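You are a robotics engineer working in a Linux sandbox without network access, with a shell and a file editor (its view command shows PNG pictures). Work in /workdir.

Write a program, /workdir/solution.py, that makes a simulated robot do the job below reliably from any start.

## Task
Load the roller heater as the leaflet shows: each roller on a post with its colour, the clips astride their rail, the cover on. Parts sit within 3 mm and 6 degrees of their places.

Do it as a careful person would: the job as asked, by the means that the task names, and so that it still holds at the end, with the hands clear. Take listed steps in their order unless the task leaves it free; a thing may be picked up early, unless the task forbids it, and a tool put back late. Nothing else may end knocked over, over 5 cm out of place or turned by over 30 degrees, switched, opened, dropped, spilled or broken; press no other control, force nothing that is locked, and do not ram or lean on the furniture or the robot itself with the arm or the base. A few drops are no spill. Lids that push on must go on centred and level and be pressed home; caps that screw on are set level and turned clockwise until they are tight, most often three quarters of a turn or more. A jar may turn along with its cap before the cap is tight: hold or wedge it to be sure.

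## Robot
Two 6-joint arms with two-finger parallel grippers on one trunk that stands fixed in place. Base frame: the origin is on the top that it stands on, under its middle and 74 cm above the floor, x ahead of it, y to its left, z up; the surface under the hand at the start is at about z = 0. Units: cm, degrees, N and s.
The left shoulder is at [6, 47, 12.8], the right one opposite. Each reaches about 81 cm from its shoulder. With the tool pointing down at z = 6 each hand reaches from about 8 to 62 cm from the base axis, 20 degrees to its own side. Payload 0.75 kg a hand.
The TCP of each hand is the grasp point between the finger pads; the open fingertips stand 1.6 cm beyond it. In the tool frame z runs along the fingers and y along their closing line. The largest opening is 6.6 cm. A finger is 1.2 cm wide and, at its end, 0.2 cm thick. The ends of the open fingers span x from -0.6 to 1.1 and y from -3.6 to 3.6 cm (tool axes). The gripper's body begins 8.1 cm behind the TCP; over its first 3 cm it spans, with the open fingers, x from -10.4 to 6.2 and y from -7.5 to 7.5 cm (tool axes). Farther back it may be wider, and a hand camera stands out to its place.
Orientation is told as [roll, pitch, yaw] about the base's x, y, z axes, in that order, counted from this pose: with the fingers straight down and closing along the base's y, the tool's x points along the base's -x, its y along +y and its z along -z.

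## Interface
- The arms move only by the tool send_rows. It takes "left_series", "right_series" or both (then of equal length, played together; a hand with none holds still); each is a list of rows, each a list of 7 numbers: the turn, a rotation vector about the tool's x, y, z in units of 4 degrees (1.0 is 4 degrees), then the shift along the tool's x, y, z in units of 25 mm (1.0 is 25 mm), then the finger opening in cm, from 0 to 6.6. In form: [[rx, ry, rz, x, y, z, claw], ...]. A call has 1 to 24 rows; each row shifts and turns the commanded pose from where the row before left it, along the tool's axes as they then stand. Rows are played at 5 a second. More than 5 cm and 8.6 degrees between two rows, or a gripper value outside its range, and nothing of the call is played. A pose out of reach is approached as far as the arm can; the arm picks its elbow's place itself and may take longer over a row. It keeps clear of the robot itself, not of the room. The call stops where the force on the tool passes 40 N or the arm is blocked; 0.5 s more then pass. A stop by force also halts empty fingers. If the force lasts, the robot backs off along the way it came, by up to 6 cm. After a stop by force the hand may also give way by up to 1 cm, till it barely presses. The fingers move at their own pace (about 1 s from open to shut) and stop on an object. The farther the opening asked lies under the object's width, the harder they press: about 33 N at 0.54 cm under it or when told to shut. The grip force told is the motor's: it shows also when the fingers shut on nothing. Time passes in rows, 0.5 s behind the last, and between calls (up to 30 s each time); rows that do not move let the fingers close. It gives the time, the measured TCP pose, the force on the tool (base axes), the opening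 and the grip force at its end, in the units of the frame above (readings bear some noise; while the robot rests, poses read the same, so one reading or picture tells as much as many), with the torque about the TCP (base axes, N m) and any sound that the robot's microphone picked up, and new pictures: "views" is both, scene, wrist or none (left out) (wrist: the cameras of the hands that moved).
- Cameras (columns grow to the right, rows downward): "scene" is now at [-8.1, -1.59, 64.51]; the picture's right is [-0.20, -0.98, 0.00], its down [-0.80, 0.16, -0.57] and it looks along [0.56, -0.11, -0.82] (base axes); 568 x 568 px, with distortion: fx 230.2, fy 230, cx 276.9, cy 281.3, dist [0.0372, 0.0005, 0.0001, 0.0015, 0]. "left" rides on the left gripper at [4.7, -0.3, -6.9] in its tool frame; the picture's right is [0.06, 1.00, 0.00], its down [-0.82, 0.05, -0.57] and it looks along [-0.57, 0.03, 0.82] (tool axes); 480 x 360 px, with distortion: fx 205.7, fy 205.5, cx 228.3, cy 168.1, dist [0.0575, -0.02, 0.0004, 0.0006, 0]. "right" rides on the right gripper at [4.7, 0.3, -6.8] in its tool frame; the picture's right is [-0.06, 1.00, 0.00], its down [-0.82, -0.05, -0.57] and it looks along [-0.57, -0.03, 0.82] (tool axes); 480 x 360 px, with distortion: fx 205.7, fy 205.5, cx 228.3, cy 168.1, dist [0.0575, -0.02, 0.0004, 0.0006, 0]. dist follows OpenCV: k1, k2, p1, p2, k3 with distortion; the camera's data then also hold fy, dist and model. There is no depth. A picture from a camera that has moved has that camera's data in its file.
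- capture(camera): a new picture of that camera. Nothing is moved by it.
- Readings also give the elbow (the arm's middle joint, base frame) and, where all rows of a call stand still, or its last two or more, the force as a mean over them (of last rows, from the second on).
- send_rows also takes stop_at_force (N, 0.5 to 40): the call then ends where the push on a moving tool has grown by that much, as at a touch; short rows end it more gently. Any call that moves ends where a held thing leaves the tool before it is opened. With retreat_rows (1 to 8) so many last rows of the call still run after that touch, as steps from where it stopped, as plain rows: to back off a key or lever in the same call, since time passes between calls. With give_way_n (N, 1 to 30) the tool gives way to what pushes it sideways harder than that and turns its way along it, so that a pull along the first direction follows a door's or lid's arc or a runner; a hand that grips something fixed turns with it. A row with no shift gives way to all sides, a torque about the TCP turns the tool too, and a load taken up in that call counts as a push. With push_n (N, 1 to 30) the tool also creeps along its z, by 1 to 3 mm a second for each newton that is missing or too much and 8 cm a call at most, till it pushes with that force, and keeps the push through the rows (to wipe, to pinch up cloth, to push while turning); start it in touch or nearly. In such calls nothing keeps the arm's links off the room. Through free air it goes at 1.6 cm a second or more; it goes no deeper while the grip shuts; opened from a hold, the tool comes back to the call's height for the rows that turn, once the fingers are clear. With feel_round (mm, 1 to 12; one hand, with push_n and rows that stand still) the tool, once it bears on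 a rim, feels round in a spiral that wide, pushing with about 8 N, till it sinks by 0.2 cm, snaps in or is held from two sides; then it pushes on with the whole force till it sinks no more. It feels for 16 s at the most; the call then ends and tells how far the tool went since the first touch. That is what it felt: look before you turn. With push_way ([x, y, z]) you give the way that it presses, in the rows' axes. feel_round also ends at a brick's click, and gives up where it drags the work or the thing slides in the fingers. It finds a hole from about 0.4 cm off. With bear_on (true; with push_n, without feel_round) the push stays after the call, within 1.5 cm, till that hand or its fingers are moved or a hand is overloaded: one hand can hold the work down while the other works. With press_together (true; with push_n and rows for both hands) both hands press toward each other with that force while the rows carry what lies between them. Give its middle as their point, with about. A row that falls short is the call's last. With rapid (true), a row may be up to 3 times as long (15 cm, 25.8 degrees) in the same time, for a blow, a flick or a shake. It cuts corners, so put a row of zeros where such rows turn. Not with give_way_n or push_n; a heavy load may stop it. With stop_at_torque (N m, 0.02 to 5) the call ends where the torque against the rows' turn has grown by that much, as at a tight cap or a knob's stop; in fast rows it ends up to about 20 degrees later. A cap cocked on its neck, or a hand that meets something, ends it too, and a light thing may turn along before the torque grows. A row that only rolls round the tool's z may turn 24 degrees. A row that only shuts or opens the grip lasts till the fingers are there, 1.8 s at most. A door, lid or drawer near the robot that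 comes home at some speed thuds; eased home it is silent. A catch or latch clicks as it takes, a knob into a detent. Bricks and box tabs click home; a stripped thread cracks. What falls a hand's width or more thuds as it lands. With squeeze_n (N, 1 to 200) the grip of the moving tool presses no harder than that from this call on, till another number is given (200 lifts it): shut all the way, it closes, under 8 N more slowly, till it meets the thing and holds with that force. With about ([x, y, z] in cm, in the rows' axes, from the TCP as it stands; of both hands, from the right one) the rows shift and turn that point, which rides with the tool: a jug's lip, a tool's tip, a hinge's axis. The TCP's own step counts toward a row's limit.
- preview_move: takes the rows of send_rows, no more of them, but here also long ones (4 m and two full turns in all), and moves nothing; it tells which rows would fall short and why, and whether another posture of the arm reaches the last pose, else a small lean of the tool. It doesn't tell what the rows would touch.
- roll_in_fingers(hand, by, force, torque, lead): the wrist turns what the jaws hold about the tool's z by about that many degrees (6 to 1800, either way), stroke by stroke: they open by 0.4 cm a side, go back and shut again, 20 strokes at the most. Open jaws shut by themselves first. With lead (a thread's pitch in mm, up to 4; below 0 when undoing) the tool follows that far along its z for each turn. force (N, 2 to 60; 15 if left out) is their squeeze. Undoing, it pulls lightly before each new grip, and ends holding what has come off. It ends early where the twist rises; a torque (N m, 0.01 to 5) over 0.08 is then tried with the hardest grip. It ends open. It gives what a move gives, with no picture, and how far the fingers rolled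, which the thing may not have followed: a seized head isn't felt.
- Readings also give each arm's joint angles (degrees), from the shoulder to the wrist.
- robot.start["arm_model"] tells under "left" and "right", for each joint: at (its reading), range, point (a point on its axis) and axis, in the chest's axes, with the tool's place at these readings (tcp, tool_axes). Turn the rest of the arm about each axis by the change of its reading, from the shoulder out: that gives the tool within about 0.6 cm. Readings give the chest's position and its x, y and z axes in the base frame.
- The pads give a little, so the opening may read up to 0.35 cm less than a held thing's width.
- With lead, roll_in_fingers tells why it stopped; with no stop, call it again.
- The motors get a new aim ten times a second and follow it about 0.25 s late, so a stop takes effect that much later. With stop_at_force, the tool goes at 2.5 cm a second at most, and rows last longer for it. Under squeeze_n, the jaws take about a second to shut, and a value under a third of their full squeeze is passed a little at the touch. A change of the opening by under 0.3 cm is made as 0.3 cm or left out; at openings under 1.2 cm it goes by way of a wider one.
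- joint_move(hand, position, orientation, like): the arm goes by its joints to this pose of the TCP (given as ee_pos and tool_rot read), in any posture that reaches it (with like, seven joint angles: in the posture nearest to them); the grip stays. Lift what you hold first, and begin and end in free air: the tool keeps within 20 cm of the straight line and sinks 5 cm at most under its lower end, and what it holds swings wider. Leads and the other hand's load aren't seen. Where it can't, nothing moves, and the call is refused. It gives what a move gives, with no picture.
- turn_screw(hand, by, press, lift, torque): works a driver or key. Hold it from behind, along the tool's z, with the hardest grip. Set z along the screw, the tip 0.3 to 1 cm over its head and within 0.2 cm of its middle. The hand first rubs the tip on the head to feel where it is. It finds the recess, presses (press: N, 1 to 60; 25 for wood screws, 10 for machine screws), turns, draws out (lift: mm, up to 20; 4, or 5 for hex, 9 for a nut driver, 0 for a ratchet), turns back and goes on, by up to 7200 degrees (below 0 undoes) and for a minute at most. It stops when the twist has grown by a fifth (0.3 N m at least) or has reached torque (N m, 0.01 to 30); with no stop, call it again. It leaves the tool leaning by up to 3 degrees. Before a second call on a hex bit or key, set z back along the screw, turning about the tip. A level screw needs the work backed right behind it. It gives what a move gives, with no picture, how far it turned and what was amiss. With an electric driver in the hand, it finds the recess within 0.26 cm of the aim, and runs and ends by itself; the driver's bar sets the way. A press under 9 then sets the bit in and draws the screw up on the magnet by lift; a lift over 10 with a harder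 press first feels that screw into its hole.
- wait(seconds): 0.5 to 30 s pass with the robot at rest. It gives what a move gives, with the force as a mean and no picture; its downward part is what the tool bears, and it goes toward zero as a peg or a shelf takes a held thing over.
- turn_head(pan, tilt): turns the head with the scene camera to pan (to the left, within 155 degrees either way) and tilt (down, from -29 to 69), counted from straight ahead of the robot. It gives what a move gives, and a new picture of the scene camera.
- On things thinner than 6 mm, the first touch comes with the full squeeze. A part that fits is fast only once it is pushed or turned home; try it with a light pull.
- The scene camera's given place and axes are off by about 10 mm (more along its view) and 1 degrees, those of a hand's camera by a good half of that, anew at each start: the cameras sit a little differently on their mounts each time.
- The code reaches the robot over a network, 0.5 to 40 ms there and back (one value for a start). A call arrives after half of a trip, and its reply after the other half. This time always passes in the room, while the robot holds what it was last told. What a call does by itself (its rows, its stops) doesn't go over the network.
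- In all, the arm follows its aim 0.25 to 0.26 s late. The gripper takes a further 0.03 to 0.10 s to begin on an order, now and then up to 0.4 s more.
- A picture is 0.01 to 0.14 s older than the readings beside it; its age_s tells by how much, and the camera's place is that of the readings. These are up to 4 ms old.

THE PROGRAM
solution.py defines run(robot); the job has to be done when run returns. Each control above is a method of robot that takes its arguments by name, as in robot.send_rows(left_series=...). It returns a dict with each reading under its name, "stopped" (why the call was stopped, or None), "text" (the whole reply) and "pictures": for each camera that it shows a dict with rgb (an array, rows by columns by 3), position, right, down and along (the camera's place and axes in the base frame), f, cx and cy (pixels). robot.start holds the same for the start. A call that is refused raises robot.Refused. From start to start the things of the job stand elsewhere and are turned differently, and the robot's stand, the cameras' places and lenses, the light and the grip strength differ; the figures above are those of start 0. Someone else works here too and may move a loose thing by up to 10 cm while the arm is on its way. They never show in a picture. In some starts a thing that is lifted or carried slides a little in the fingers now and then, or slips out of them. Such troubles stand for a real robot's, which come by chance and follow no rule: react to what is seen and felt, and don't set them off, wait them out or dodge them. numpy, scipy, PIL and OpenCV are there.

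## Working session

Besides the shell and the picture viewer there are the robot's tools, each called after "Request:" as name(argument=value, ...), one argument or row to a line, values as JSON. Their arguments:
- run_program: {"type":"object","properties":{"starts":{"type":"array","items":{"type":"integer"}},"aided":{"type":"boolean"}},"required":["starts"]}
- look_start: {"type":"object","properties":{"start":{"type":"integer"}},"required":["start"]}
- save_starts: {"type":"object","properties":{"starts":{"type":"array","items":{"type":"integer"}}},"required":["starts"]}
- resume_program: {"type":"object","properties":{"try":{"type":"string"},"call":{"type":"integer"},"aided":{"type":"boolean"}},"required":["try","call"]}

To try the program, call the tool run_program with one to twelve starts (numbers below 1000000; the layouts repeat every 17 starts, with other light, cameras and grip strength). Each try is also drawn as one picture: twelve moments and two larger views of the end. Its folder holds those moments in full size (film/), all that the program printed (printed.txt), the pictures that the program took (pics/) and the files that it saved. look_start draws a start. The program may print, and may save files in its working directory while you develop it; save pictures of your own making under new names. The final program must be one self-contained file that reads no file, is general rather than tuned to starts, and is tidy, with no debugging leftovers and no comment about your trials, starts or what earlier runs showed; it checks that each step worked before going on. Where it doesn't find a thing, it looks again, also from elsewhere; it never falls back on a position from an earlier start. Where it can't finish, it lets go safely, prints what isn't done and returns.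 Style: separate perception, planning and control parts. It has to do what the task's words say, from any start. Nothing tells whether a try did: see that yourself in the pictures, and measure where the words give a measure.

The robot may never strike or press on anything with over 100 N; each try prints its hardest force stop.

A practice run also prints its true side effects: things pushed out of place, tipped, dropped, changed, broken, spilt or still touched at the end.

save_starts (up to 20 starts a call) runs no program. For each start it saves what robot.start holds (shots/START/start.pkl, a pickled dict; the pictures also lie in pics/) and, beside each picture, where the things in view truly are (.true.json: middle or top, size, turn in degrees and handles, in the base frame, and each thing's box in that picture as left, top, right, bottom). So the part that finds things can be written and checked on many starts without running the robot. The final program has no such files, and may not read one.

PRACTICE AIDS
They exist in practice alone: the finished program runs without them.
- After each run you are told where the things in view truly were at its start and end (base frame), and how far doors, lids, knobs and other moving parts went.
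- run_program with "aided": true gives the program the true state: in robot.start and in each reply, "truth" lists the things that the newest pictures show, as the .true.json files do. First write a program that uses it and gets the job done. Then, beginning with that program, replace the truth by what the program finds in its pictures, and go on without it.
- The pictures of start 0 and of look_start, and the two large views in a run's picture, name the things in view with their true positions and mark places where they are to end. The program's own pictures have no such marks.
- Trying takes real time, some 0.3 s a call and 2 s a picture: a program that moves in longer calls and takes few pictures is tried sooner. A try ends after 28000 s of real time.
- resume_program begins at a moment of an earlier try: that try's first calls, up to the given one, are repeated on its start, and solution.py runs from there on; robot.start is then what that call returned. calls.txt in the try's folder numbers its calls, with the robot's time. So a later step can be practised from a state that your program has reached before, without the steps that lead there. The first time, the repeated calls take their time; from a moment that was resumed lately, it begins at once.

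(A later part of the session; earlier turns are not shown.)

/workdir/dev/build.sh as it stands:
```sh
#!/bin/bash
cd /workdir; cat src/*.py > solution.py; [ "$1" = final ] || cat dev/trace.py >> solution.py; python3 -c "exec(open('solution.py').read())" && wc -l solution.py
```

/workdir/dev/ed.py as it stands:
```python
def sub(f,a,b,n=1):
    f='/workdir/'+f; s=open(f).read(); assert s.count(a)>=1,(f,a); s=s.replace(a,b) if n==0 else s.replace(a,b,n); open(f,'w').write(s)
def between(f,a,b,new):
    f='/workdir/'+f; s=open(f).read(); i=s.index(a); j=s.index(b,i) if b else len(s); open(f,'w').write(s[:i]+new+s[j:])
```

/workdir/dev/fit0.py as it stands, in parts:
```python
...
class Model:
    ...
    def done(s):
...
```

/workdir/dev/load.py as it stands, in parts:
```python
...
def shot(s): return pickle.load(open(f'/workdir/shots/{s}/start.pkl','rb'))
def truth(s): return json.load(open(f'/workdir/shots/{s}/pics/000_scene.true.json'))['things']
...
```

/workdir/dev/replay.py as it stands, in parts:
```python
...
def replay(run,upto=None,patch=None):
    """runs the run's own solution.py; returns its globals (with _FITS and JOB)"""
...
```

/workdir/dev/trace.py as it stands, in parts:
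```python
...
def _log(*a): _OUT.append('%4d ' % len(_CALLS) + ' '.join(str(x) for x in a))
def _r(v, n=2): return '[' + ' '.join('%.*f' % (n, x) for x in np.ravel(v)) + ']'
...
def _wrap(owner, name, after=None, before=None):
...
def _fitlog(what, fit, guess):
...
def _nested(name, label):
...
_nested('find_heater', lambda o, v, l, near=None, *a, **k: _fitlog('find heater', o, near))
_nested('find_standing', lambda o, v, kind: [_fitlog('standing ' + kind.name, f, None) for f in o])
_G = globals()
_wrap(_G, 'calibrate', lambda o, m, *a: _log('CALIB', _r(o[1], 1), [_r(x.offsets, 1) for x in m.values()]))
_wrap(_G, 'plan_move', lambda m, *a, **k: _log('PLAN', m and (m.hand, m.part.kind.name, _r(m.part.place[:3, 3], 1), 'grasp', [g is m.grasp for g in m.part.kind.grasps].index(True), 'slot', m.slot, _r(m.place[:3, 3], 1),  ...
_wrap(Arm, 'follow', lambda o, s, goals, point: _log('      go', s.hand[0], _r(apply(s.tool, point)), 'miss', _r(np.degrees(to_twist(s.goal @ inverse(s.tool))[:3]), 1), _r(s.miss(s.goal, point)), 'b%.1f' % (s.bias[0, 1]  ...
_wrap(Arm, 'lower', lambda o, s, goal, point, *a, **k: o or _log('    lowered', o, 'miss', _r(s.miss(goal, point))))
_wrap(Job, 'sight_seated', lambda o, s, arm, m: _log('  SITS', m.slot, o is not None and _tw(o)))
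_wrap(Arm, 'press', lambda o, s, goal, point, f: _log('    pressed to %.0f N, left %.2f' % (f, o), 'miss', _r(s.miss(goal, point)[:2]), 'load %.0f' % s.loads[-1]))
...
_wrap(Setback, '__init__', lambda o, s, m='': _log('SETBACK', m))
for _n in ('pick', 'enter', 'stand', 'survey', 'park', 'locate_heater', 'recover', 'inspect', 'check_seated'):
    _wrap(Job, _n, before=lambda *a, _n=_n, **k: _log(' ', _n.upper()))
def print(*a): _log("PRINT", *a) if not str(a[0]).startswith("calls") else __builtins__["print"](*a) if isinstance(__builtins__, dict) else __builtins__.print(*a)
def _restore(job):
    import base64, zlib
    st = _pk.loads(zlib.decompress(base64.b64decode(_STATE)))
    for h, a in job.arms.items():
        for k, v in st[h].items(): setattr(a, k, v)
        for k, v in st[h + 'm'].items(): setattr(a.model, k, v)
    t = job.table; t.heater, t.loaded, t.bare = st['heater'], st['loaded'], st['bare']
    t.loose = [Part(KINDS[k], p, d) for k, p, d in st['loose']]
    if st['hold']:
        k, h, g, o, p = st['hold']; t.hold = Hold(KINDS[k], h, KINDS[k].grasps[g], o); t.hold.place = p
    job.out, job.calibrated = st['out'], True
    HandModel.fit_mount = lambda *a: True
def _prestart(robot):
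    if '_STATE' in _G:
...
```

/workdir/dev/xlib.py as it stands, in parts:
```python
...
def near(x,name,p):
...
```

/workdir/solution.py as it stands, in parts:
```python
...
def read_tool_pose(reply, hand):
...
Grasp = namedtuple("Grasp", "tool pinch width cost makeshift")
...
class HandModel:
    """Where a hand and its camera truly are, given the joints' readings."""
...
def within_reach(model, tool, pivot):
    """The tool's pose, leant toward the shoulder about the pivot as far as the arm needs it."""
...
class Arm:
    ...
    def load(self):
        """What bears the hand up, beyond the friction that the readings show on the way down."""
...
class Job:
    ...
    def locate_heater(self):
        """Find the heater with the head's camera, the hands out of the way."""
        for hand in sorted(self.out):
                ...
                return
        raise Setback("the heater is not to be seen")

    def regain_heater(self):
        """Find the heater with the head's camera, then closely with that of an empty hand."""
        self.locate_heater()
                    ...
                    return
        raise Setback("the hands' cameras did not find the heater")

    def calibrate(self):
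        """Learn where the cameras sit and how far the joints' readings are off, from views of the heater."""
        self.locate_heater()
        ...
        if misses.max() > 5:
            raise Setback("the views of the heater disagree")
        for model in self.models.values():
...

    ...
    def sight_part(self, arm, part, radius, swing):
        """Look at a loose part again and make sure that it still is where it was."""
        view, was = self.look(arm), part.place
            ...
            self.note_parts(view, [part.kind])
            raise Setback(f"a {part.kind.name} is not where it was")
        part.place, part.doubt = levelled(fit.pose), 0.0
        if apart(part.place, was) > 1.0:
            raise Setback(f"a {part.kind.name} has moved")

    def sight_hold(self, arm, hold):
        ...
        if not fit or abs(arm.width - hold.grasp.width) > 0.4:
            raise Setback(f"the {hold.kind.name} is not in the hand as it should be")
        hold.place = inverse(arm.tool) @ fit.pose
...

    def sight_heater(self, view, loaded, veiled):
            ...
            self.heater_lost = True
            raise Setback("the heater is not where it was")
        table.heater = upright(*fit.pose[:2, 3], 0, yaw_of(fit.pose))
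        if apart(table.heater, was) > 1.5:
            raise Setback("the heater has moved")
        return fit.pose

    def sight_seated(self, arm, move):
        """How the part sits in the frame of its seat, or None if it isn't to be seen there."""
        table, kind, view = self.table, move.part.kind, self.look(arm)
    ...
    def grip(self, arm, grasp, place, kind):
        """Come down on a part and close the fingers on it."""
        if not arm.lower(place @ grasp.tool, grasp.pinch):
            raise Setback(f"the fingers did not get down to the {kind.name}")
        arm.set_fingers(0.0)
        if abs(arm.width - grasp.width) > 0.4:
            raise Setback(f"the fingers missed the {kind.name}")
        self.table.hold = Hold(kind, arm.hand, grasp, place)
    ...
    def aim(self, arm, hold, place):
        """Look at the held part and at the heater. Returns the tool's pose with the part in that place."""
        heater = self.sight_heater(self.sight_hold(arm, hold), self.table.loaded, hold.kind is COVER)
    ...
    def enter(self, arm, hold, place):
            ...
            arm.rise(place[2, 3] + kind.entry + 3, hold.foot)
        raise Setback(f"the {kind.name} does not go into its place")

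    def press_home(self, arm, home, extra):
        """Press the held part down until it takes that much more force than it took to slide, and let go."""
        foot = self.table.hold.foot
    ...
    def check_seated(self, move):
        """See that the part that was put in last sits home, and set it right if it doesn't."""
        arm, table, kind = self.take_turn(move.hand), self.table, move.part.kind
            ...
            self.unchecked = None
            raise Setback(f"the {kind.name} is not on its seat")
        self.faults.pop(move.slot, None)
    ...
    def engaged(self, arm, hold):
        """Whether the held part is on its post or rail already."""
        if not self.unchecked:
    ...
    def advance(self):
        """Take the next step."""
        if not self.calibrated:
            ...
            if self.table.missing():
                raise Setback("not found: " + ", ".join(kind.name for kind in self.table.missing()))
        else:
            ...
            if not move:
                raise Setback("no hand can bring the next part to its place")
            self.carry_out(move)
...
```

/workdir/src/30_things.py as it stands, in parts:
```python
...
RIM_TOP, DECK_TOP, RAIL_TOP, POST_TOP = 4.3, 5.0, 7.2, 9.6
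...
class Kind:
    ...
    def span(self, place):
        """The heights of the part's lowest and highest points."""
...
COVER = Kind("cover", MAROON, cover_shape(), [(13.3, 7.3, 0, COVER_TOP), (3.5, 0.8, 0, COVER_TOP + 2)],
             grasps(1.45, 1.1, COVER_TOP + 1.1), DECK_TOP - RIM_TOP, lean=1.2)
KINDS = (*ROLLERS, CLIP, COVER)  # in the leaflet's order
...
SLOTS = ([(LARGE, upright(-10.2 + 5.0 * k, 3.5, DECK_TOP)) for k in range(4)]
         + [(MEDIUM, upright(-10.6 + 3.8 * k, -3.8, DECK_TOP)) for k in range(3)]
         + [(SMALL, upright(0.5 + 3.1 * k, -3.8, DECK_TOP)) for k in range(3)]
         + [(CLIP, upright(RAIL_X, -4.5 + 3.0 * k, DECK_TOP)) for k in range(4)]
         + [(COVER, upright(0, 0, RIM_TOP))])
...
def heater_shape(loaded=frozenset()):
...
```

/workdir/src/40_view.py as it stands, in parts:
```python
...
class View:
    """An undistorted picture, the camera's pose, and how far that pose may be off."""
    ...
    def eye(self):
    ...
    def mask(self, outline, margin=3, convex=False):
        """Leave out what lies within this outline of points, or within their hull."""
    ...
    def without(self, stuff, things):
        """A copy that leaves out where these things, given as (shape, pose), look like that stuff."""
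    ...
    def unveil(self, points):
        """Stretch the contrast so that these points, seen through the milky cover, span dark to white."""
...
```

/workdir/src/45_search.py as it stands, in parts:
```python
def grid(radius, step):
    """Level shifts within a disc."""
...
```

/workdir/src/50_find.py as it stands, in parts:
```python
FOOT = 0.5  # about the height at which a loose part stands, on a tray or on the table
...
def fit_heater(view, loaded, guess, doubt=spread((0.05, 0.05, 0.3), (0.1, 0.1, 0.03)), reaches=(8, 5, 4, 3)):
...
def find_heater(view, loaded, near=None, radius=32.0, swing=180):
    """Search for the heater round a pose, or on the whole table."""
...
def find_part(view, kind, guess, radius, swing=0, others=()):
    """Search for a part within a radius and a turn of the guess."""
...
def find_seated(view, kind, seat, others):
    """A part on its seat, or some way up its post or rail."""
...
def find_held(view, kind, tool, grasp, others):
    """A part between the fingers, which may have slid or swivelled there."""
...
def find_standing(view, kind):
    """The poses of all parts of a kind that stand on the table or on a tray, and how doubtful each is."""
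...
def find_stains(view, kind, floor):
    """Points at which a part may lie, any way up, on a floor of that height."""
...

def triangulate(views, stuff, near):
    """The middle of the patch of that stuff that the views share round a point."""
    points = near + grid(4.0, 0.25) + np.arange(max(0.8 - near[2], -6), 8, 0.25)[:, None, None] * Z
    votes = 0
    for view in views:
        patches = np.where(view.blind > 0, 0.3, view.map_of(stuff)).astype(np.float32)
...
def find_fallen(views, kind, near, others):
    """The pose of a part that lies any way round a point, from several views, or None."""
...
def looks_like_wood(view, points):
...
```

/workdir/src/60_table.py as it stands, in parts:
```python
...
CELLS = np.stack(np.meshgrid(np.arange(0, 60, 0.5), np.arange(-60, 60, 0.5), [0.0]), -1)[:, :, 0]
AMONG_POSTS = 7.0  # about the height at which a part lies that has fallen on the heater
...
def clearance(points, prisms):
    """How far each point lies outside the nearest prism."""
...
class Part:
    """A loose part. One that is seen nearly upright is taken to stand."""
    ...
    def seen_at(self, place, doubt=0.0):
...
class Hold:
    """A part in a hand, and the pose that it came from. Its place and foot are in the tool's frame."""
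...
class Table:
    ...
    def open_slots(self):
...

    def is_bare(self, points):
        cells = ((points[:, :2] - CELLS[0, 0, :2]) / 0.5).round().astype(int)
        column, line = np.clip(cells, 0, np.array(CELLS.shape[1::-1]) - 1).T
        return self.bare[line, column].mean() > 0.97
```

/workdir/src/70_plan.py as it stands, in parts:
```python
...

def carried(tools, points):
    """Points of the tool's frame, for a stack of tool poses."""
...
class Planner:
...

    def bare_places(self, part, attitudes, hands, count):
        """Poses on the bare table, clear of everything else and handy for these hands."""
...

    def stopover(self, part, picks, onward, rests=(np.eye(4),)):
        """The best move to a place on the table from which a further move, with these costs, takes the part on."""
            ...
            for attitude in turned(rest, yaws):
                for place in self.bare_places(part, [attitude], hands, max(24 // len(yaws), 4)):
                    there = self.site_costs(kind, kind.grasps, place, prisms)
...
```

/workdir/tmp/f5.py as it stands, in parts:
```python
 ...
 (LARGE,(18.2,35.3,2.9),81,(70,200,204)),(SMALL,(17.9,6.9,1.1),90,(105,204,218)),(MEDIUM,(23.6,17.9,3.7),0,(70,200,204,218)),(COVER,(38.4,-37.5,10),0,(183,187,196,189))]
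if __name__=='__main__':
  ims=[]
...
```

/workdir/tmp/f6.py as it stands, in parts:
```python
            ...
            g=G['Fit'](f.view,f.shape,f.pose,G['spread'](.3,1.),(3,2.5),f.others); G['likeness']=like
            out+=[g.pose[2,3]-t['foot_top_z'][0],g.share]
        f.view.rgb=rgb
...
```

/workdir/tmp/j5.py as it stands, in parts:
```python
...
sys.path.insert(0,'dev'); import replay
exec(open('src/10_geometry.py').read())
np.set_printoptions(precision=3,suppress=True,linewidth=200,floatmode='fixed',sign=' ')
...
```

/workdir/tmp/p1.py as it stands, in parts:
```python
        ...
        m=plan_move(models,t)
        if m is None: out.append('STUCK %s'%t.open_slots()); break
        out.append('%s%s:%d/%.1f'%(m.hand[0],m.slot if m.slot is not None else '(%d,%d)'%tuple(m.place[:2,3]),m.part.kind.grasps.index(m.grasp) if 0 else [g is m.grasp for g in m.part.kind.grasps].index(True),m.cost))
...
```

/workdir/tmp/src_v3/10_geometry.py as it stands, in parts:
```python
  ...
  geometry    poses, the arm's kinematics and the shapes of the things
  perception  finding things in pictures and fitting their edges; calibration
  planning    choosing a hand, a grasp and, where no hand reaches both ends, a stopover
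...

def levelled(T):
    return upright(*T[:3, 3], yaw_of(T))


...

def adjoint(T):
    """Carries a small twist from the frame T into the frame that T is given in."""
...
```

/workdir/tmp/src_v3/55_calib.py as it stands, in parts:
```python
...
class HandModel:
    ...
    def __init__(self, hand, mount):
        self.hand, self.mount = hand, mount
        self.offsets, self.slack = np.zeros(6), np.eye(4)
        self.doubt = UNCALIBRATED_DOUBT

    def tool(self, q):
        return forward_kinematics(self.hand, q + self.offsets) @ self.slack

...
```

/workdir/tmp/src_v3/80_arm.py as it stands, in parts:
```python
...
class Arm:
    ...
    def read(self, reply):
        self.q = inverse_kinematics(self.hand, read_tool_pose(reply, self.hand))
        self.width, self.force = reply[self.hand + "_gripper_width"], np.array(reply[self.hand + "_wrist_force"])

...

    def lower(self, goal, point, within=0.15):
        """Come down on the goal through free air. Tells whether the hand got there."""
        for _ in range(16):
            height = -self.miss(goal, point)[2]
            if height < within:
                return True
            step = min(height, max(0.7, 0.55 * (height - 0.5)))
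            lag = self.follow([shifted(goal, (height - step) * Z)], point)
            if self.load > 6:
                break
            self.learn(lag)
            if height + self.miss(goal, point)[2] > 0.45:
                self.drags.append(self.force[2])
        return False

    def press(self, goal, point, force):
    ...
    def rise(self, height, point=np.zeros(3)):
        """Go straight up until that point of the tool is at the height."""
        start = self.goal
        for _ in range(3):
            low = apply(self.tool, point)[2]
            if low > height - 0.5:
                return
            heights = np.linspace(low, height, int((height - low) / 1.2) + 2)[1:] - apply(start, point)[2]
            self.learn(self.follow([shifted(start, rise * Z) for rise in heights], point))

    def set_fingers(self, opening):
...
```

```bash
cd /workdir && python - <<'EOF'
import sys; sys.path.insert(0,'dev')
from ed import *
between('src/70_plan.py','    def bare_places(','    def stopover(','''    def bare_places(self, part, attitude, hands, count):
        """Poses on the bare table, clear of everything else and handy for these hands."""
        corners = part.kind.corners(attitude)
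        ticks = np.array(list(itertools.product(np.linspace(0, 1, 7), repeat=2)))
        outline = np.c_[corners.min(0)[:2] - 0.7 + ticks * (np.ptp(corners, axis=0)[:2] + 1.4), 0 * ticks[:, 0]]
        shifts = CELLS[8:-8:4, 24:96:4].reshape(-1, 3)
        shifts = shifts[self.table.is_bare(outline + shifts[:, None]).mean(1) > 0.97]
        room = clearance(outline + shifts[:, None], self.table.prisms([part])).min(1)
        stretch = sum((np.linalg.norm((shifts - shoulder(hand))[:, :2], axis=1) - 42) ** 2 for hand in hands)
        order = np.argsort(stretch / 100 - np.minimum(room, 8) / 3)
        return [shifted(attitude, shifts[k]) for k in order[room[order] > 1.0][:count]]

''')
sub('src/70_plan.py','self.bare_places(part, [attitude], hands','self.bare_places(part, attitude, hands')
between('src/60_table.py','    def is_bare(','\n\n\n','''    def is_bare(self, points):
        cells = ((points[..., :2] - CELLS[0, 0, :2]) / 0.5).round().astype(int)
        column, line = np.moveaxis(np.clip(cells, 0, np.array(CELLS.shape[1::-1]) - 1), -1, 0)
        return self.bare[line, column]''')
f='src/80_arm.py'
sub(f,'''    def lower(self, goal, point, within=0.15):
        """Come down on the goal through free air. Tells whether the hand got there."""
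        for _ in range(16):
            height = -self.miss(goal, point)[2]
            if height < within:
                return True
            step = min(height, max(0.7, 0.55 * (height - 0.5)))
            lag = self.follow([shifted(goal, (height - step) * Z)], point)
            if self.load > 6:
                break
            self.learn(lag)
            if height + self.miss(goal, point)[2] > 0.45:
                self.drags.append(self.force[2])
        return False
''','''    def lower(self, goal, point, within=0.15, way_up=Z):
        """Come down on the goal through free air, or until the hand meets something. Returns the height left."""
        for _ in range(16):
            height = -self.miss(goal, point)[2]
            if height < within:
                break
            step = min(height, max(0.7, 0.55 * (height - 0.5)))
            lag = self.follow([shifted(goal, (height - step) * way_up)], point)
            if self.load > 6:
                break
            self.learn(lag)
            if height + self.miss(goal, point)[2] > 0.45:
                self.drags.append(self.force[2])
        return -self.miss(goal, point)[2]
''')
sub(f,'''        """Go straight up until that point of the tool is at the height."""
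        start = self.goal
        for _ in range(3):
            low = apply(self.tool, point)[2]
            if low > height - 0.5:
                return
            heights = np.linspace(low, height, int((height - low) / 1.2) + 2)[1:] - apply(start, point)[2]
            self.learn(self.follow([shifted(start, rise * Z) for rise in heights], point))
''','''        """Go straight up, gently at first, until that point of the tool is at the height."""
        start = self.goal
        for _ in range(3):
            low = apply(self.tool, point)[2]
            if low > height - 0.5:
                return
            heights = np.r_[low + 0.1, low + 0.35, np.linspace(low, height, int((height - low) / 1.2) + 2)[1:]]
            self.learn(self.follow([shifted(start, rise * Z) for rise in heights - apply(start, point)[2]], point))
''')
sub('src/55_calib.py','''        self.hand, self.mount = hand, mount
        self.offsets, self.slack = np.zeros(6), np.eye(4)
        self.doubt = UNCALIBRATED_DOUBT
''','''        self.hand, self.mount = hand, mount
        self.reset()

    def reset(self):
        self.offsets, self.slack, self.doubt = np.zeros(6), np.eye(4), UNCALIBRATED_DOUBT
''')
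EOF
cat > src/90_job.py <<'EOF'
FINGERTIP = np.array([0.3, 0.0, 1.75])
DECK_POINTS = np.array(list(itertools.product(np.arange(-13, 13.1, 0.5), np.arange(-7, 7.1, 0.5), [DECK_TOP])))


class Scout:
    """Moves the cameras about to find the heater and the parts, one hand over the table at a time."""

    def __init__(self, robot, table):
        self.robot, self.table, self.out = robot, table, set(HANDS)
        self.arms = {hand: Arm(robot, hand) for hand in HANDS}
        self.models = {hand: arm.model for hand, arm in self.arms.items()}
        self.calibrated, self.heater_lost = False, False

    def park(self, hand):
        arm = self.arms[hand]
        arm.rise(CARRY, FINGERTIP)
        arm.travel(tool_pose((24, 45 * SIDE[hand], 26)))
        self.out.discard(hand)

    def park_both(self):
        for hand in sorted(self.out):
            self.park(hand)

    def take_turn(self, hand):
        for other in self.out - {hand}:
            self.park(other)
        self.out.add(hand)
        return self.arms[hand]

    def look(self, arm):
        view = arm.look()
        if self.calibrated:
            self.table.bare |= looks_like_wood(view, CELLS)
        return view

    def look_from(self, hand, tool):
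        arm = self.take_turn(hand)
        arm.opening = FULLY_OPEN
        arm.travel(tool)
        return self.look(arm)

    # ---- The heater ----

    def locate_heater(self):
        """Find the heater with the head's camera, the hands out of the way."""
        self.park_both()
        for pan, tilt in ((0, 58), (-20, 52), (20, 52), (0, 45)):
            picture = self.robot.turn_head(pan=pan, tilt=tilt)["pictures"]["scene"]
            fit = find_heater(View(picture, read_camera_pose(picture), SCENE_DOUBT), self.table.loaded)
            if fit:
                self.table.heater = on_table(fit.pose)
                return
        raise Setback("the heater is not to be seen")

    def regain_heater(self):
        """Find the heater with the head's camera, then closely with that of an empty hand."""
        self.locate_heater()
        table = self.table
        for hand in (hand for hand in HANDS if not table.hold or hand != table.hold.hand):
            for tool in heater_vantages(self.models[hand], table.heater, 3):
                fit = find_heater(self.look_from(hand, tool), table.loaded, table.heater, 5, 15)
                if fit:
                    table.heater, self.heater_lost = on_table(fit.pose), False
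                    return
        raise Setback("the hands' cameras did not find the heater")

    def calibrate(self):
        """Learn where the cameras sit and how far the joints' readings are off, from views of the heater."""
        table, sightings = self.table, []
        self.locate_heater()
        for hand, arm in self.arms.items():
            arm.model.reset()
            arm.goal = arm.tool
            if not arm.model.fit_mount(self.robot.start["pictures"][hand], self.robot.start[hand + "_gripper_width"]):
                arm.model.fit_mount(arm.picture(), arm.width)
        for hand in HANDS:
            for tool in heater_vantages(self.models[hand], table.heater, 6):
                fit = find_heater(self.look_from(hand, tool), table.loaded, table.heater, 7, 15)
                if fit:
                    sightings.append((hand, self.arms[hand].q, fit))
        if min(sum(hand == sighting[0] for sighting in sightings) for hand in HANDS) < 4:
            raise Setback("the hands' cameras did not find the heater")
        table.heater, misses = calibrate(self.models, sightings, table.heater)
        for arm in self.arms.values():
            arm.goal, arm.model.doubt = arm.tool, CAMERA_DOUBT
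        if misses.max() > 5:
            raise Setback("the views of the heater disagree")
        self.calibrated = True

    def sight_heater(self, view, loaded):
        """Make sure that the heater still is where it was. Returns its pose as this view has it."""
        table, was = self.table, self.table.heater
        fit = fit_heater(view, loaded, was) or find_heater(view, loaded, was, 12, 35)
        if not fit:
            self.heater_lost = True
            raise Setback("the heater is not where it was")
        table.heater = on_table(fit.pose)
        if apart(table.heater, was) > 1.5:
            raise Setback("the heater has moved")
        return fit.pose

    # ---- The parts ----

    def note_standing(self, view):
        table = self.table
        for kind in table.missing():
            for place, doubt in find_standing(view.without(kind.stuff, table.things()), kind):
                if not table.on_heater(place[:3, 3]):
                    table.note(Part(kind, place, doubt))

    def examine(self, kind, point):
        """Look from several sides for a part that lies any way up near a point. Returns the views."""
        views = [self.look_from(hand, tool) for hand, tool in stations_round(self.models, point)]
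        things = self.table.things(self.table.loose)
        place = find_fallen([view.without(kind.stuff, things) for view in views], kind, point, things)
        if place is not None:
            self.table.note(Part(kind, place))
        for view in views:
            self.note_standing(view)
        return views

    def best_lead(self, views, examined):
        """The (kind, point) at which most views show a missing part's colour that nothing known explains."""
        table, leads = self.table, []
        for kind, view in itertools.product(table.missing(), views):
            view = view.without(kind.stuff, table.things(table.loose))
            leads += [(kind, point) for floor in (FOOT, AMONG_POSTS) for point in find_stains(view, kind, floor)
                      if table.on_heater(point) == (floor == AMONG_POSTS)
                      and all(np.linalg.norm(point - other) > 2.5 for other in examined)]
        return max(leads, key=lambda lead: sum(np.linalg.norm(lead[1] - point) < 3 for _, point in leads), default=None)

    def survey(self):
        """Look over the table, first where a part was lost, until every part that is still needed is known."""
        table, examined = self.table, []
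        lost, table.lost = table.lost, None
        views = self.examine(*lost) if lost else []
        for stations in ([], *survey_rounds(self.models)):
            for hand, tool in stations:
                if table.missing():
                    views.append(self.look_from(hand, tool))
                    self.note_standing(views[-1])
            for _ in range(3):
                lead = self.best_lead(views[-8:], examined)
                if lead:
                    examined.append(lead[1])
                    self.examine(*lead)

    def sight_part(self, arm, part, radius, swing):
        """Look at a loose part again and make sure that it still is where it was."""
        view, was = self.look(arm), part.place
        fit = find_part(view, part.kind, was, radius, swing, self.table.things())
        if not fit:
            self.table.lose(part.kind, was)
            self.note_standing(view)
            raise Setback(f"a {part.kind.name} is not where it was")
        part.seen_at(fit.pose)
        if apart(part.place, was) > 1.0:
            raise Setback(f"a {part.kind.name} has moved")

    def sight_hold(self, arm, hold):
        """Look at the part in the hand. Returns the view with that part masked, or None if it isn't recognised."""
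        view, was, kind = self.look(arm), hold.grasp, hold.kind
        if arm.width < 0.4:
            raise Setback(f"the {kind.name} has slipped out of the hand")
        fit = find_held(view, kind, arm.tool, was, self.table.things())
        if not fit or abs(arm.width - was.width) > 0.4:
            hold.held_by(was._replace(makeshift=True))
            return None
        hold.held_by(was._replace(tool=inverse(fit.pose) @ arm.tool))
        if differ(hold.grasp.tool, was.tool, 0.8, 8):
            raise Setback(f"the {kind.name} has shifted in the hand")
        view.mask(apply(fit.pose, kind.shape.points[kind.shape.stuff != CLEAR]), convex=True)
        return view

    def sight_seated(self, arm, move):
        """How the part sits in the frame of its seat, or None if it isn't to be seen there."""
        table, kind, view = self.table, move.part.kind, self.look(arm)
        fit = kind is not COVER and fit_heater(view, table.loaded | {move.slot}, table.heater)
        heater = fit.pose if fit else table.heater
        fit = find_seated(view, kind, heater @ move.place, [(heater_shape(table.loaded), heater)])
        if not fit and kind is not COVER:
            self.sight_heater(view, table.loaded)
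        return inverse(heater @ move.place) @ fit.pose if fit else None


class Job:
    """Moves the parts one by one, and takes stock after every step.

    unchecked   the move whose part may be on its seat but has not been seen there yet
    felt        how high over its seat that part was felt to stop
    attempt     the tool pose that the present step is meant to reach
    faults      what is amiss with parts that could not be set right, by slot
    """

    def __init__(self, robot):
        self.robot, self.table = robot, Table()
        self.scout = Scout(robot, self.table)
        self.planner = Planner(self.scout.models, self.table)
        self.unchecked, self.felt, self.attempt = None, np.inf, None
        self.repairs, self.faults = Counter(), {}

    # ---- Picking ----

    def grip(self, arm, kind, grasp, place):
        """Come down on a part and close the fingers on it."""
        if arm.lower(place @ grasp.tool, grasp.pinch, way_up=way_up(place @ grasp.tool)) > 0.6:
            raise Setback(f"the fingers did not get down to the {kind.name}")
        arm.set_fingers(0.0)
        if abs(arm.width - grasp.width) > 0.4:
            raise Setback(f"the fingers missed the {kind.name}")
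        self.table.hold, self.table.lost = Hold(kind, arm.hand, grasp, place), None

    def lift(self, arm, hold):
        place = arm.tool @ hold.place
        arm.rise(aloft(hold.kind, place)[2, 3], hold.foot)

    def pick(self, arm, move):
        part, grasp, kind = move.part, move.grasp, move.part.kind
        tool = self.attempt = part.place @ move.pick_turn @ grasp.tool
        over = kind.span(part.place)[1] + 1.0 - apply(tool, FINGERTIP)[2]
        rise = max(CARRY + 1 - apply(tool, FINGERTIP)[2], over + 2)
        arm.opening = grasp.width + PICK_MARGIN
        if tilt_of(tool) > 150:
            arm.travel(shifted(tool, tool[:3, 2] * rise / tool[2, 2]), grasp.pinch)
            self.scout.sight_part(arm, part, 2.0, 12)
        hover = shifted(part.place @ move.pick_turn @ grasp.tool, over * way_up(tool))
        arm.travel(shifted(hover, (rise - over) * Z), grasp.pinch)
        arm.lower(hover, grasp.pinch, within=0.4)
        self.scout.sight_part(arm, part, 1.2, 0)
        self.table.lose(kind, part.place)
        self.grip(arm, kind, grasp, part.place @ move.pick_turn)
        self.lift(arm, self.table.hold)

    # ---- Placing ----

    def let_go(self, arm, margin):
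        self.table.hold = None
        arm.set_fingers(arm.width + margin)
        arm.rise(max(CARRY + 1, apply(arm.tool, FINGERTIP)[2] + 4.5), FINGERTIP)

    def put_down(self, arm, hold, place):
        """Put the held part down on the table."""
        self.attempt = place @ hold.grasp.tool
        arm.travel(aloft(hold.kind, place) @ hold.grasp.tool, hold.foot)
        self.scout.sight_hold(arm, hold)
        arm.lower(shifted(place, 0.6 * Z) @ hold.grasp.tool, hold.foot)
        arm.press(shifted(place, -0.6 * Z) @ hold.grasp.tool, hold.foot, 3)
        arm.relax()
        self.table.note(Part(hold.kind, arm.tool @ hold.place))
        self.let_go(arm, PICK_MARGIN)

    def aim(self, arm, hold, place):
        """Look at the held part and at the heater. Returns the tool's pose with the part in that place."""
        view = self.scout.sight_hold(arm, hold)
        if not view:
            raise Setback(f"the {hold.kind.name} is not in the hand as it should be")
        if hold.kind is COVER:
            view.unveil(apply(self.table.heater, DECK_POINTS))
        return self.scout.sight_heater(view, self.table.loaded) @ place @ hold.grasp.tool

    def enter(self, arm, hold, place):
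        """Bring the held part from above onto its post, rail or deck. Returns the tool's pose with the part home."""
        kind = hold.kind
        for _ in range(4):
            arm.lower(shifted(self.aim(arm, hold, place), (kind.entry + 1.1) * Z), hold.foot, within=0.4)
            home = self.aim(arm, hold, place)
            if np.linalg.norm(arm.miss(home, hold.foot)[:2]) < 0.3:
                for height in (0.6, 0.25):
                    arm.lower(shifted(home, (kind.entry + height) * Z), hold.foot, within=0.25)
                if arm.press(shifted(home, max(kind.entry - 0.9, 0.1) * Z), hold.foot, kind.resistance) < 0.35:
                    return home
                arm.relax()
            arm.rise(place[2, 3] + kind.entry + 3, hold.foot)
        raise Setback(f"the {kind.name} does not go into its place")

    def press_home(self, arm, home, extra):
        """Press the held part down until it takes that much more force than it took to slide, and let go."""
        foot = self.table.hold.foot
        arm.press(shifted(home, 0.35 * Z), foot, FIRM)
        self.felt = arm.press(shifted(home, -0.8 * Z), foot, min(max(arm.loads) + extra, FIRM)) - 0.8
        arm.relax()
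        self.let_go(arm, RELEASE_MARGIN)

    def seat(self, arm, hold, move):
        seat = self.table.heater @ move.place
        self.attempt = seat @ hold.grasp.tool
        arm.travel(aloft(hold.kind, seat) @ hold.grasp.tool, hold.foot)
        self.unchecked, self.felt = move, np.inf
        self.press_home(arm, self.enter(arm, hold, move.place), 6)

    def check_seated(self, move):
        """See that the part that was put in last sits home, and set it right if it doesn't."""
        arm, table, kind = self.scout.take_turn(move.hand), self.table, move.part.kind
        seat = table.heater @ move.place
        if apart(arm.tool, seat @ move.grasp.tool) > 2 or arm.opening < move.grasp.width:
            arm.opening = move.grasp.width + RELEASE_MARGIN
            arm.travel(shifted(seat @ move.grasp.tool, 6.5 * Z), move.grasp.pinch)
        sits = self.scout.sight_seated(arm, move)
        if sits is None:
            self.unchecked = None
            table.lose(kind, seat)
            raise Setback(f"the {kind.name} is not on its seat")
        self.faults.pop(move.slot, None)
        high, lean = (0.7, 1.6 * kind.lean) if self.felt < 0.2 else (0.25, kind.lean)
        if sits[2, 3] > high or tilt_of(sits) > lean:
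            self.faults[move.slot] = f"is {sits[2, 3]:.1f} cm high and tilted by {tilt_of(sits):.0f} degrees"
            self.repairs[move.slot] += 1
        if move.slot not in self.faults or self.repairs[move.slot] > 2:
            table.loaded, self.unchecked = table.loaded | {move.slot}, None
        elif kind is COVER:
            table.loose, self.unchecked = [Part(kind, seat @ sits)], None
        else:
            self.grip(arm, kind, move.grasp, shifted(seat, sits[2, 3] * Z))
            self.press_home(arm, seat @ move.grasp.tool, 12)

    # ---- The whole job ----

    def engaged(self, arm, hold):
        """Whether the held part is on its post or rail already."""
        if not self.unchecked:
            return False
        x, y, z = apply(inverse(self.table.heater @ self.unchecked.place) @ arm.tool, hold.foot)
        return np.hypot(x, y) < 1.0 and z < hold.kind.entry - 0.55

    def recover(self):
        """Find out whether a hand still holds its part, and bring the hands up to where they can move freely."""
        for hand in sorted(self.scout.out):
            arm, hold = self.scout.arms[hand], self.table.hold
            if hold and hold.hand == hand:
                arm.set_fingers(0.0)
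                if arm.width < 0.4:
                    self.table.lose(hold.kind, arm.tool @ hold.place, 15)
                elif not self.engaged(arm, hold):
                    self.unchecked = None
                    self.lift(arm, hold)
                    continue
            if arm.opening == 0:
                self.let_go(arm, RELEASE_MARGIN)
            arm.rise(CARRY + 1, FINGERTIP)

    def move_a_part(self):
        """Pick up the next part, or place the one that is held."""
        table, move = self.table, self.planner.next_move()
        if not move and not table.hold:
            table.loose = []
            raise Setback("no hand can bring the next part to its place")
        arm = self.scout.take_turn(move.hand if move else table.hold.hand)
        if not table.hold:
            self.pick(arm, move)
        elif move and move.slot is not None:
            self.seat(arm, table.hold, move)
        else:
            self.put_down(arm, table.hold, move.place if move else table.hold.origin)

    def advance(self):
        """Take the next step."""
        table, scout = self.table, self.scout
        if not scout.calibrated:
            scout.calibrate()
        elif scout.heater_lost:
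            scout.regain_heater()
        elif self.unchecked:
            self.check_seated(self.unchecked)
        elif not table.hold and table.missing() and (table.lost or not table.candidates()):
            scout.survey()
            if not table.candidates():
                raise Setback("not found: " + ", ".join(kind.name for kind in table.missing()))
        else:
            self.move_a_part()

    def work(self):
        """Take steps until the heater is loaded or the steps lead nowhere."""
        setbacks, steps, shaken = Counter(), 0, False
        while self.table.open_slots() and steps < 50 and max(setbacks.values(), default=0) < 5:
            done, steps, self.attempt = len(self.table.loaded), steps + 1, None
            try:
                if shaken:
                    self.recover()
                    shaken = False
                self.advance()
            except (Setback, self.robot.Refused) as setback:
                print(setback)
                setbacks[str(setback)] += 1
                self.table.mishaps += [] if self.attempt is None else [self.attempt]
                shaken = True
            if len(self.table.loaded) > done:
                setbacks, steps = Counter(), 0

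    def wind_up(self):
        """Put down what is still held, take the hands clear, and tell what isn't done."""
        for _ in range(4):
            try:
                self.recover()
                hold = self.table.hold
                if hold:
                    self.put_down(self.scout.take_turn(hold.hand), hold, hold.origin)
                self.scout.park_both()
                break
            except (Setback, self.robot.Refused) as setback:
                print(setback)
        for kind, count in self.table.needed().items():
            print(f"not done: {count} x {kind.name} not in place")
        for slot, fault in self.faults.items():
            print(f"not done: a {SLOTS[slot][0].name} {fault}")


def run(robot):
    job = Job(robot)
    try:
        job.work()
    finally:
        job.wind_up()
EOF
python - <<'EOF'
import sys; sys.path.insert(0,'dev')
from ed import *
sub('src/10_geometry.py','''def levelled(T):
    return upright(*T[:3, 3], yaw_of(T))
''','''def on_table(T):
    return upright(*T[:2, 3], 0, yaw_of(T))
''')
sub('src/10_geometry.py','''def adjoint(T):''','''def differ(A, B, distance, angle):
    change = to_twist(inverse(A) @ B)
    return np.linalg.norm(change[3:]) > distance or np.linalg.norm(change[:3]) > np.radians(angle)


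def adjoint(T):''')
sub('src/70_plan.py','''def carried(tools, points):''','''def aloft(kind, place):
    """The pose at which a part is carried over a place."""
    return shifted(place, max(CARRY - kind.span(place)[0], 0) * Z)


def way_up(tool):
    """The way up between the fingers, scaled to rise by 1."""
    way = Z - tool[2, 1] * tool[:3, 1]
    return way / way[2]


def carried(tools, points):''')
sub('src/50_find.py','''def triangulate(views, stuff, near):
    """The middle of the patch of that stuff that the views share round a point."""
    points = near + grid(4.0, 0.25) + np.arange(max(0.8 - near[2], -6), 8, 0.25)[:, None, None] * Z
    votes = 0
''','''def triangulate(views, stuff, near):
    """The middle of the patch of that stuff that the views share round a point."""
    points = near + grid(4.0, 0.25) + np.arange(max(0.8 - near[2], -6), 8, 0.25)[:, None, None] * Z
    votes = np.zeros(points.shape[:2])
''')
EOF
grep -n "levelled" src/*.py; python - <<'EOF'
import sys; sys.path.insert(0,'/workdir/dev')
from load import *
print([k.shows_at for k in KINDS])
EOF
```

```text
[1.3, 1.3, 1.3, 1.3, np.float64(9.094999999999999)]
```

```bash
cd /workdir && python - <<'EOF'
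import sys; sys.path.insert(0,'dev')
from ed import *
f='dev/trace.py'
sub(f,"_nested('find_standing', lambda o, v, kind: [_fitlog('standing ' + kind.name, f, None) for f in o])",
"""_nested('find_standing', lambda o, v, kind: o and _log('    standing', kind.name, *[_r(T[:2, 3], 1) + '%.2f' % d for T, d in o]))
_nested('find_held', lambda o, v, kind, tool, grasp, *a: _fitlog('held ' + kind.name, o, tool @ inverse(grasp.tool)))
_nested('find_fallen', lambda o, v, kind, near, *a: _log('    fallen', kind.name, len(v), 'near', _r(near, 1), None if o is None else (_r(apply(o, kind.shape.middle)), 'z', _r(o[:3, 2]), 'x', _r(o[:3, 0]))))""")
between(f,"_wrap(_G, 'plan_move'","_wrap(Arm, 'follow'","""_wrap(Planner, 'next_move', lambda m, *a, **k: _log('PLAN', m and (m.hand, m.part.kind.name, 'held' if isinstance(m.part, Hold) else _r(m.part.middle, 1), 'grasp', [g is m.grasp for g in m.part.grasps].index(True), 'pitch %.0f' % (180 - tilt_of(m.grasp.tool)), 'slot', m.slot, _r(m.place[:3, 3], 1), 'tilt %.0f' % tilt_of(m.place), 'cost %.1f' % m.cost)))
""")
sub(f,"_wrap(Arm, 'lower', lambda o, s, goal, point, *a, **k: o or _log(","_wrap(Arm, 'lower', lambda o, s, goal, point, within=.15, **k: o < within or _log(")
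sub(f,"_wrap(Job, 'sight_seated'","_wrap(Scout, 'sight_seated'")
between(f,"for _n in ('pick'","def print","""for _n in ('pick', 'seat', 'put_down', 'survey', 'park', 'locate_heater', 'recover', 'examine', 'check_seated'):
    for _c in (Job, Scout): _wrap(_c, _n, before=lambda *a, _n=_n, **k: _log(' ', _n.upper()))
""")
between(f,"def _restore(job):","def _prestart","""def _restore(job):
    import base64, zlib
    st = _pk.loads(zlib.decompress(base64.b64decode(_STATE)))
    for h, a in job.scout.arms.items():
        for k, v in st[h].items(): setattr(a, k, v)
        for k, v in st[h + 'm'].items(): setattr(a.model, k, v)
    t = job.table; t.heater, t.loaded, t.bare = st['heater'], st['loaded'], st['bare']
    t.loose = [Part(KINDS[k], p, d) for k, p, d in st['loose']]
    if st['hold']:
        k, h, g, o = st['hold']; t.hold = Hold(KINDS[k], h, Grasp(*g), o)
    if st.get('lost'): t.lost = KINDS[st['lost'][0]], st['lost'][1]
    job.scout.out, job.scout.calibrated = st['out'], True
""")
EOF
cat > dev/mkresume.py <<'EOF'
"""mkresume.py run call [python to edit st]: build a solution.py that carries the job's state at the last step boundary up to that call"""
import sys,os,pickle,base64,zlib,copy; sys.path.insert(0,'/workdir/dev')
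import replay, numpy as np
run,upto=sys.argv[1],int(sys.argv[2]); f=f'/workdir/tmp/state2_{run}_{upto}.pkl'
if not os.path.exists(f):
    S={}
    def patch(G):
        def snap(job,*a):
            sc=getattr(job,'scout',job)
            if getattr(job,'unchecked',None): return
            t=job.table; K=G['KINDS']; st=dict(k=len(G['_CALLS']),heater=t.heater,loaded=t.loaded,bare=t.bare,out=sc.out,loose=[(K.index(p.kind),p.place,p.doubt) for p in t.loose],
                hold=t.hold and (K.index(t.hold.kind),t.hold.hand,tuple(t.hold.grasp),t.hold.origin),lost=getattr(t,'lost',None) and (K.index(t.lost[0]),t.lost[1]))
            for h,a in sc.arms.items():
                st[h]={k:getattr(a,k) for k in('command','goal','heading','opening')}; st[h+'m']={k:v for k,v in vars(a.model).items()}
            S['s']=copy.deepcopy(st)
        G['_wrap'](G['Job'],'advance',before=snap)
    replay.replay(run,upto,patch); pickle.dump(S['s'],open(f,'wb'))
st=pickle.load(open(f,'rb')); os.system('/workdir/dev/build.sh')
if len(sys.argv)>3: exec(sys.argv[3])
open('/workdir/solution.py','a').write('_STATE = %r\n'%base64.b64encode(zlib.compress(pickle.dumps(st))).decode()); print('resume at call',st['k'],'loaded',sorted(st['loaded']))
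EOF
cat > tmp/p2.py <<'EOF'
import sys; sys.path.insert(0,'dev')
from load import *
NM=dict(zip(KINDS,('large','medium','small','clip','cover')))
def setup(s):
    r=shot(s); T=truth(s); t=Table(); t.heater=upright(*T[0]['centre'][:2],0,T[0]['yaw'])
    models={h:HandModel(h,inverse(read_tool_pose(r,h))@read_camera_pose(r['pictures'][h])) for h in HANDS}
    for k in KINDS:
        for a in T:
            if NM[k] in a['name']: t.loose.append(Part(k,upright(*a['centre'][:2],a['foot_top_z'][0],a['yaw'])))
    p=r['pictures']['scene']; t.bare=cv2.morphologyEx(looks_like_wood(View(p,read_camera_pose(p),SCENE_DOUBT),CELLS).astype(np.uint8),cv2.MORPH_CLOSE,np.ones((3,3)))>0
    return t,models
def lean(model,kind,place,g):
    T=aloft(kind,place); tool=T@g.tool; L=within_reach(model,tool,T[:3,3]); return kind.span(L@inverse(g.tool))[0]
def sim(t,models,until=15):
    P=Planner(models,t); out=[]; n=0
    while len(t.loaded)<until:
        m=P.next_move(); n+=1
        if m is None or n>60: out.append('STUCK %s'%t.open_slots()); break
        k=m.part.kind
        if not t.hold:
            t.loose.remove(m.part); t.hold=Hold(k,m.hand,m.grasp,m.part.place@m.pick_turn); low=lean(models[m.hand],k,t.hold.origin,m.grasp); pc=m.cost; continue
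        pl=m.place if m.slot is None else t.heater@m.place; low=min(low,lean(models[m.hand],k,pl,m.grasp))
        out.append('%s%s:%.0f%s/%.1f%s'%(m.hand[0],m.slot if m.slot is not None else '(%d,%d,t%.0f)'%(*m.place[:2,3],tilt_of(m.place)),180-tilt_of(m.grasp.tool),'m'*m.grasp.makeshift,pc,' LOW%.1f'%low if low<12.3 else ''))
        t.hold=None
        if m.slot is None: t.loose.append(Part(k,m.place))
        else: t.loaded|={m.slot}
    return out
if __name__=='__main__':
  for s in map(int,sys.argv[1:]):
    t,models=setup(s); t0=time.time(); n=len(t.loose); out=sim(t,models)
    print(s,n,'%.0fs'%(time.time()-t0),' '.join(out),flush=True)
EOF
ls shots; (python tmp/p2.py 0 1 2 3 4 5 6 7 8 > tmp/a.txt 2>&1 &  python tmp/p2.py 9 10 11 12 13 14 15 16 > tmp/b.txt 2>&1; wait); cat tmp/a.txt tmp/b.txt
```

```text
0
1
10
11
12
13
14
15
16
2
3
4
5
6
7
8
9
0 15 12s r0:16/1.2 l1:24/2.2 l2:16/1.2 l3:16/1.1 r6:24/1.5 l(12,4,t0):0/6.1 r5:0/1.0 l(12,6,t0):16/6.6 r4:8/1.1 l7:24/1.9 l8:16/1.4 l9:8/0.6 r10:0/2.9 r11:0/2.2 r13:8/1.2 r12:0/1.9 r14:0/1.3
1 15 3s l1:24/1.5 l0:24/4.4 l2:24/1.8 l3:16/1.4 l5:8/0.7 l6:8/1.3 l4:16/1.9 l7:0/1.2 l8:0/0.9 l9:0/0.6 r10:0/2.7 r11:8/2.2 r13:0/1.2 r12:8/1.7 r14:0/1.4
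2 15 3s l1:24/1.4 l0:24/2.1 l2:24/2.6 l3:24/2.9 l4:8/0.8 l5:8/1.4 l6:8/1.4 l7:8/1.4 l8:16/1.3 l9:8/1.3 r10:0/2.7 r11:8/2.3 r13:8/1.1 r12:0/2.5 r14:0/1.2
3 15 9s l1:24/1.9 l(12,4,t0):0/6.2 r0:0/1.0 l2:16/1.1 l3:8/0.8 l4:16/1.9 l5:16/1.4 l6:8/1.2 l7:0/1.1 l8:0/0.7 l9:16/1.0 r10:0/2.7 r11:8/2.4 r13:0/1.2 r12:8/2.2 r14:0/1.4
4 15 3s l0:0/0.7 l1:0/0.9 l2:0/0.8 l3:16/1.2 l4:8/0.8 l5:8/1.3 l6:16/1.5 l7:16/1.7 l8:16/1.9 l9:24/3.0 r10:8/2.6 r11:0/1.9 r13:8/1.7 r12:8/2.3 r14:0/1.4
5 15 3s l1:16/1.5 l0:24/5.5 l2:8/0.9 l3:8/0.7 l4:24/2.2 l5:16/1.5 l6:8/1.2 l7:0/1.0 l8:0/0.7 l9:16/1.5 r10:16/4.3 r11:16/2.5 r12:0/1.2 r13:16/3.5 r14:16/2.2
6 15 3s l1:16/0.8 l0:24/2.6 l2:8/0.9 l3:16/1.1 l5:0/0.6 l6:0/1.1 l4:8/1.2 l7:0/1.1 l8:0/0.8 l9:8/0.8 r10:0/2.9 r11:8/2.4 r13:8/1.2 r12:0/3.8 r14:8/1.6
7 15 3s l1:0/0.5 l0:0/0.8 l2:8/0.7 l3:16/0.8 l4:0/0.9 l5:0/1.0 l6:16/1.3 l7:8/1.1 l8:8/0.9 l9:16/0.8 r10:8/2.7 r11:0/2.0 r12:0/1.1 r13:0/1.1 r14:8/1.3
8 15 3s l1:0/0.4 l0:0/0.9 l2:8/0.8 l3:8/0.7 l4:16/1.0 l5:24/2.6 l6:24/2.7 l7:24/3.2 r8:24/2.9 l9:24/6.1 r11:8/3.1 r10:8/2.7 r12:16/2.2 r13:24/3.9 r14:0/1.3
9 15 15s r1:8/0.6 l0:24/1.9 l2:24/2.1 l3:24/2.8 r4:0/0.8 l(26,0,t0):0/6.0 r5:0/1.0 l(26,0,t0):8/6.2 r6:0/1.1 r7:16/1.5 l(26,0,t0):0/6.0 r8:0/1.0 l(26,0,t0):8/5.7 r9:0/0.6 r10:8/2.9 r11:0/1.9 r12:0/1.2 r13:16/4.3 r14:0/1.4
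10 15 3s l0:0/0.7 l1:0/0.9 l2:0/0.8 l3:0/0.6 l4:0/0.7 l5:0/1.2 l6:8/1.2 l7:8/1.3 l8:16/1.3 l9:24/2.7 r11:8/3.7 r10:8/3.0 r12:16/4.4 r13:24/7.0 r14:24/2.6
11 15 17s l2:24/2.4 l1:16/1.1 l0:8/0.8 l(12,-4,t0):0/5.5 r3:0/0.4 l6:16/1.3 l5:8/1.1 l4:0/1.1 l7:24/2.0 l(12,4,t0):0/5.9 r8:0/0.7 l(12,-10,t0):16/6.5 r9:0/0.4 r10:8/2.7 r11:0/1.9 r12:8/1.2 r13:24/5.3 r14:0/1.3
12 15 22s l1:24/1.4 l0:16/1.3 l2:24/5.2 l(14,2,t0):0/5.4 r3:0/0.4 r4:24/3.8 l(14,2,t0):0/6.1 r5:0/1.1 l(14,2,t0):0/6.1 r6:0/1.1 r7:24/2.2 l(14,2,t0):0/6.1 r8:0/1.1 l(14,6,t0):16/8.6 r9:8/0.6 r10:8/2.6 r11:0/1.8 r12:0/1.0 r13:8/1.6 r14:0/1.4
13 15 4s l1:16/1.5 l0:24/5.5 l2:8/0.9 l3:8/0.6 l4:24/2.2 l5:16/1.4 l6:16/2.3 l7:0/1.0 l8:0/0.7 l9:8/0.8 r10:16/5.2 r11:16/2.5 r12:8/1.4 r(14,-10,t0):15m/8.9 r13:8/1.1 r14:16/4.8
14 15 8s l1:0/0.4 l0:0/1.0 l2:8/1.0 l3:16/1.0 l4:8/1.0 l5:16/2.1 l6:16/2.2 l7:24/2.8 l8:24/4.4 l9:24/7.3 r11:8/3.4 r10:8/2.7 r13:24/3.8 r12:24/7.2 r14:16/1.4
15 15 3s l1:0/0.5 l0:0/0.8 l2:8/0.8 l3:16/0.9 l4:0/0.9 l5:0/1.0 l6:16/1.4 l7:0/1.1 l8:8/0.9 l9:16/0.8 r10:8/2.8 r11:0/2.0 r12:0/1.3 r13:0/1.2 r14:8/1.3
16 15 7s l1:16/1.0 l0:8/0.9 l2:24/2.8 r3:24/4.1 l6:16/1.1 l5:8/1.1 l4:0/1.1 l7:24/1.9 l8:24/3.6 l(14,-2,t0):16/6.7 r9:0/0.4 r10:8/2.8 r11:0/1.9 r12:8/1.3 r13:8/2.0 r14:0/1.3
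```

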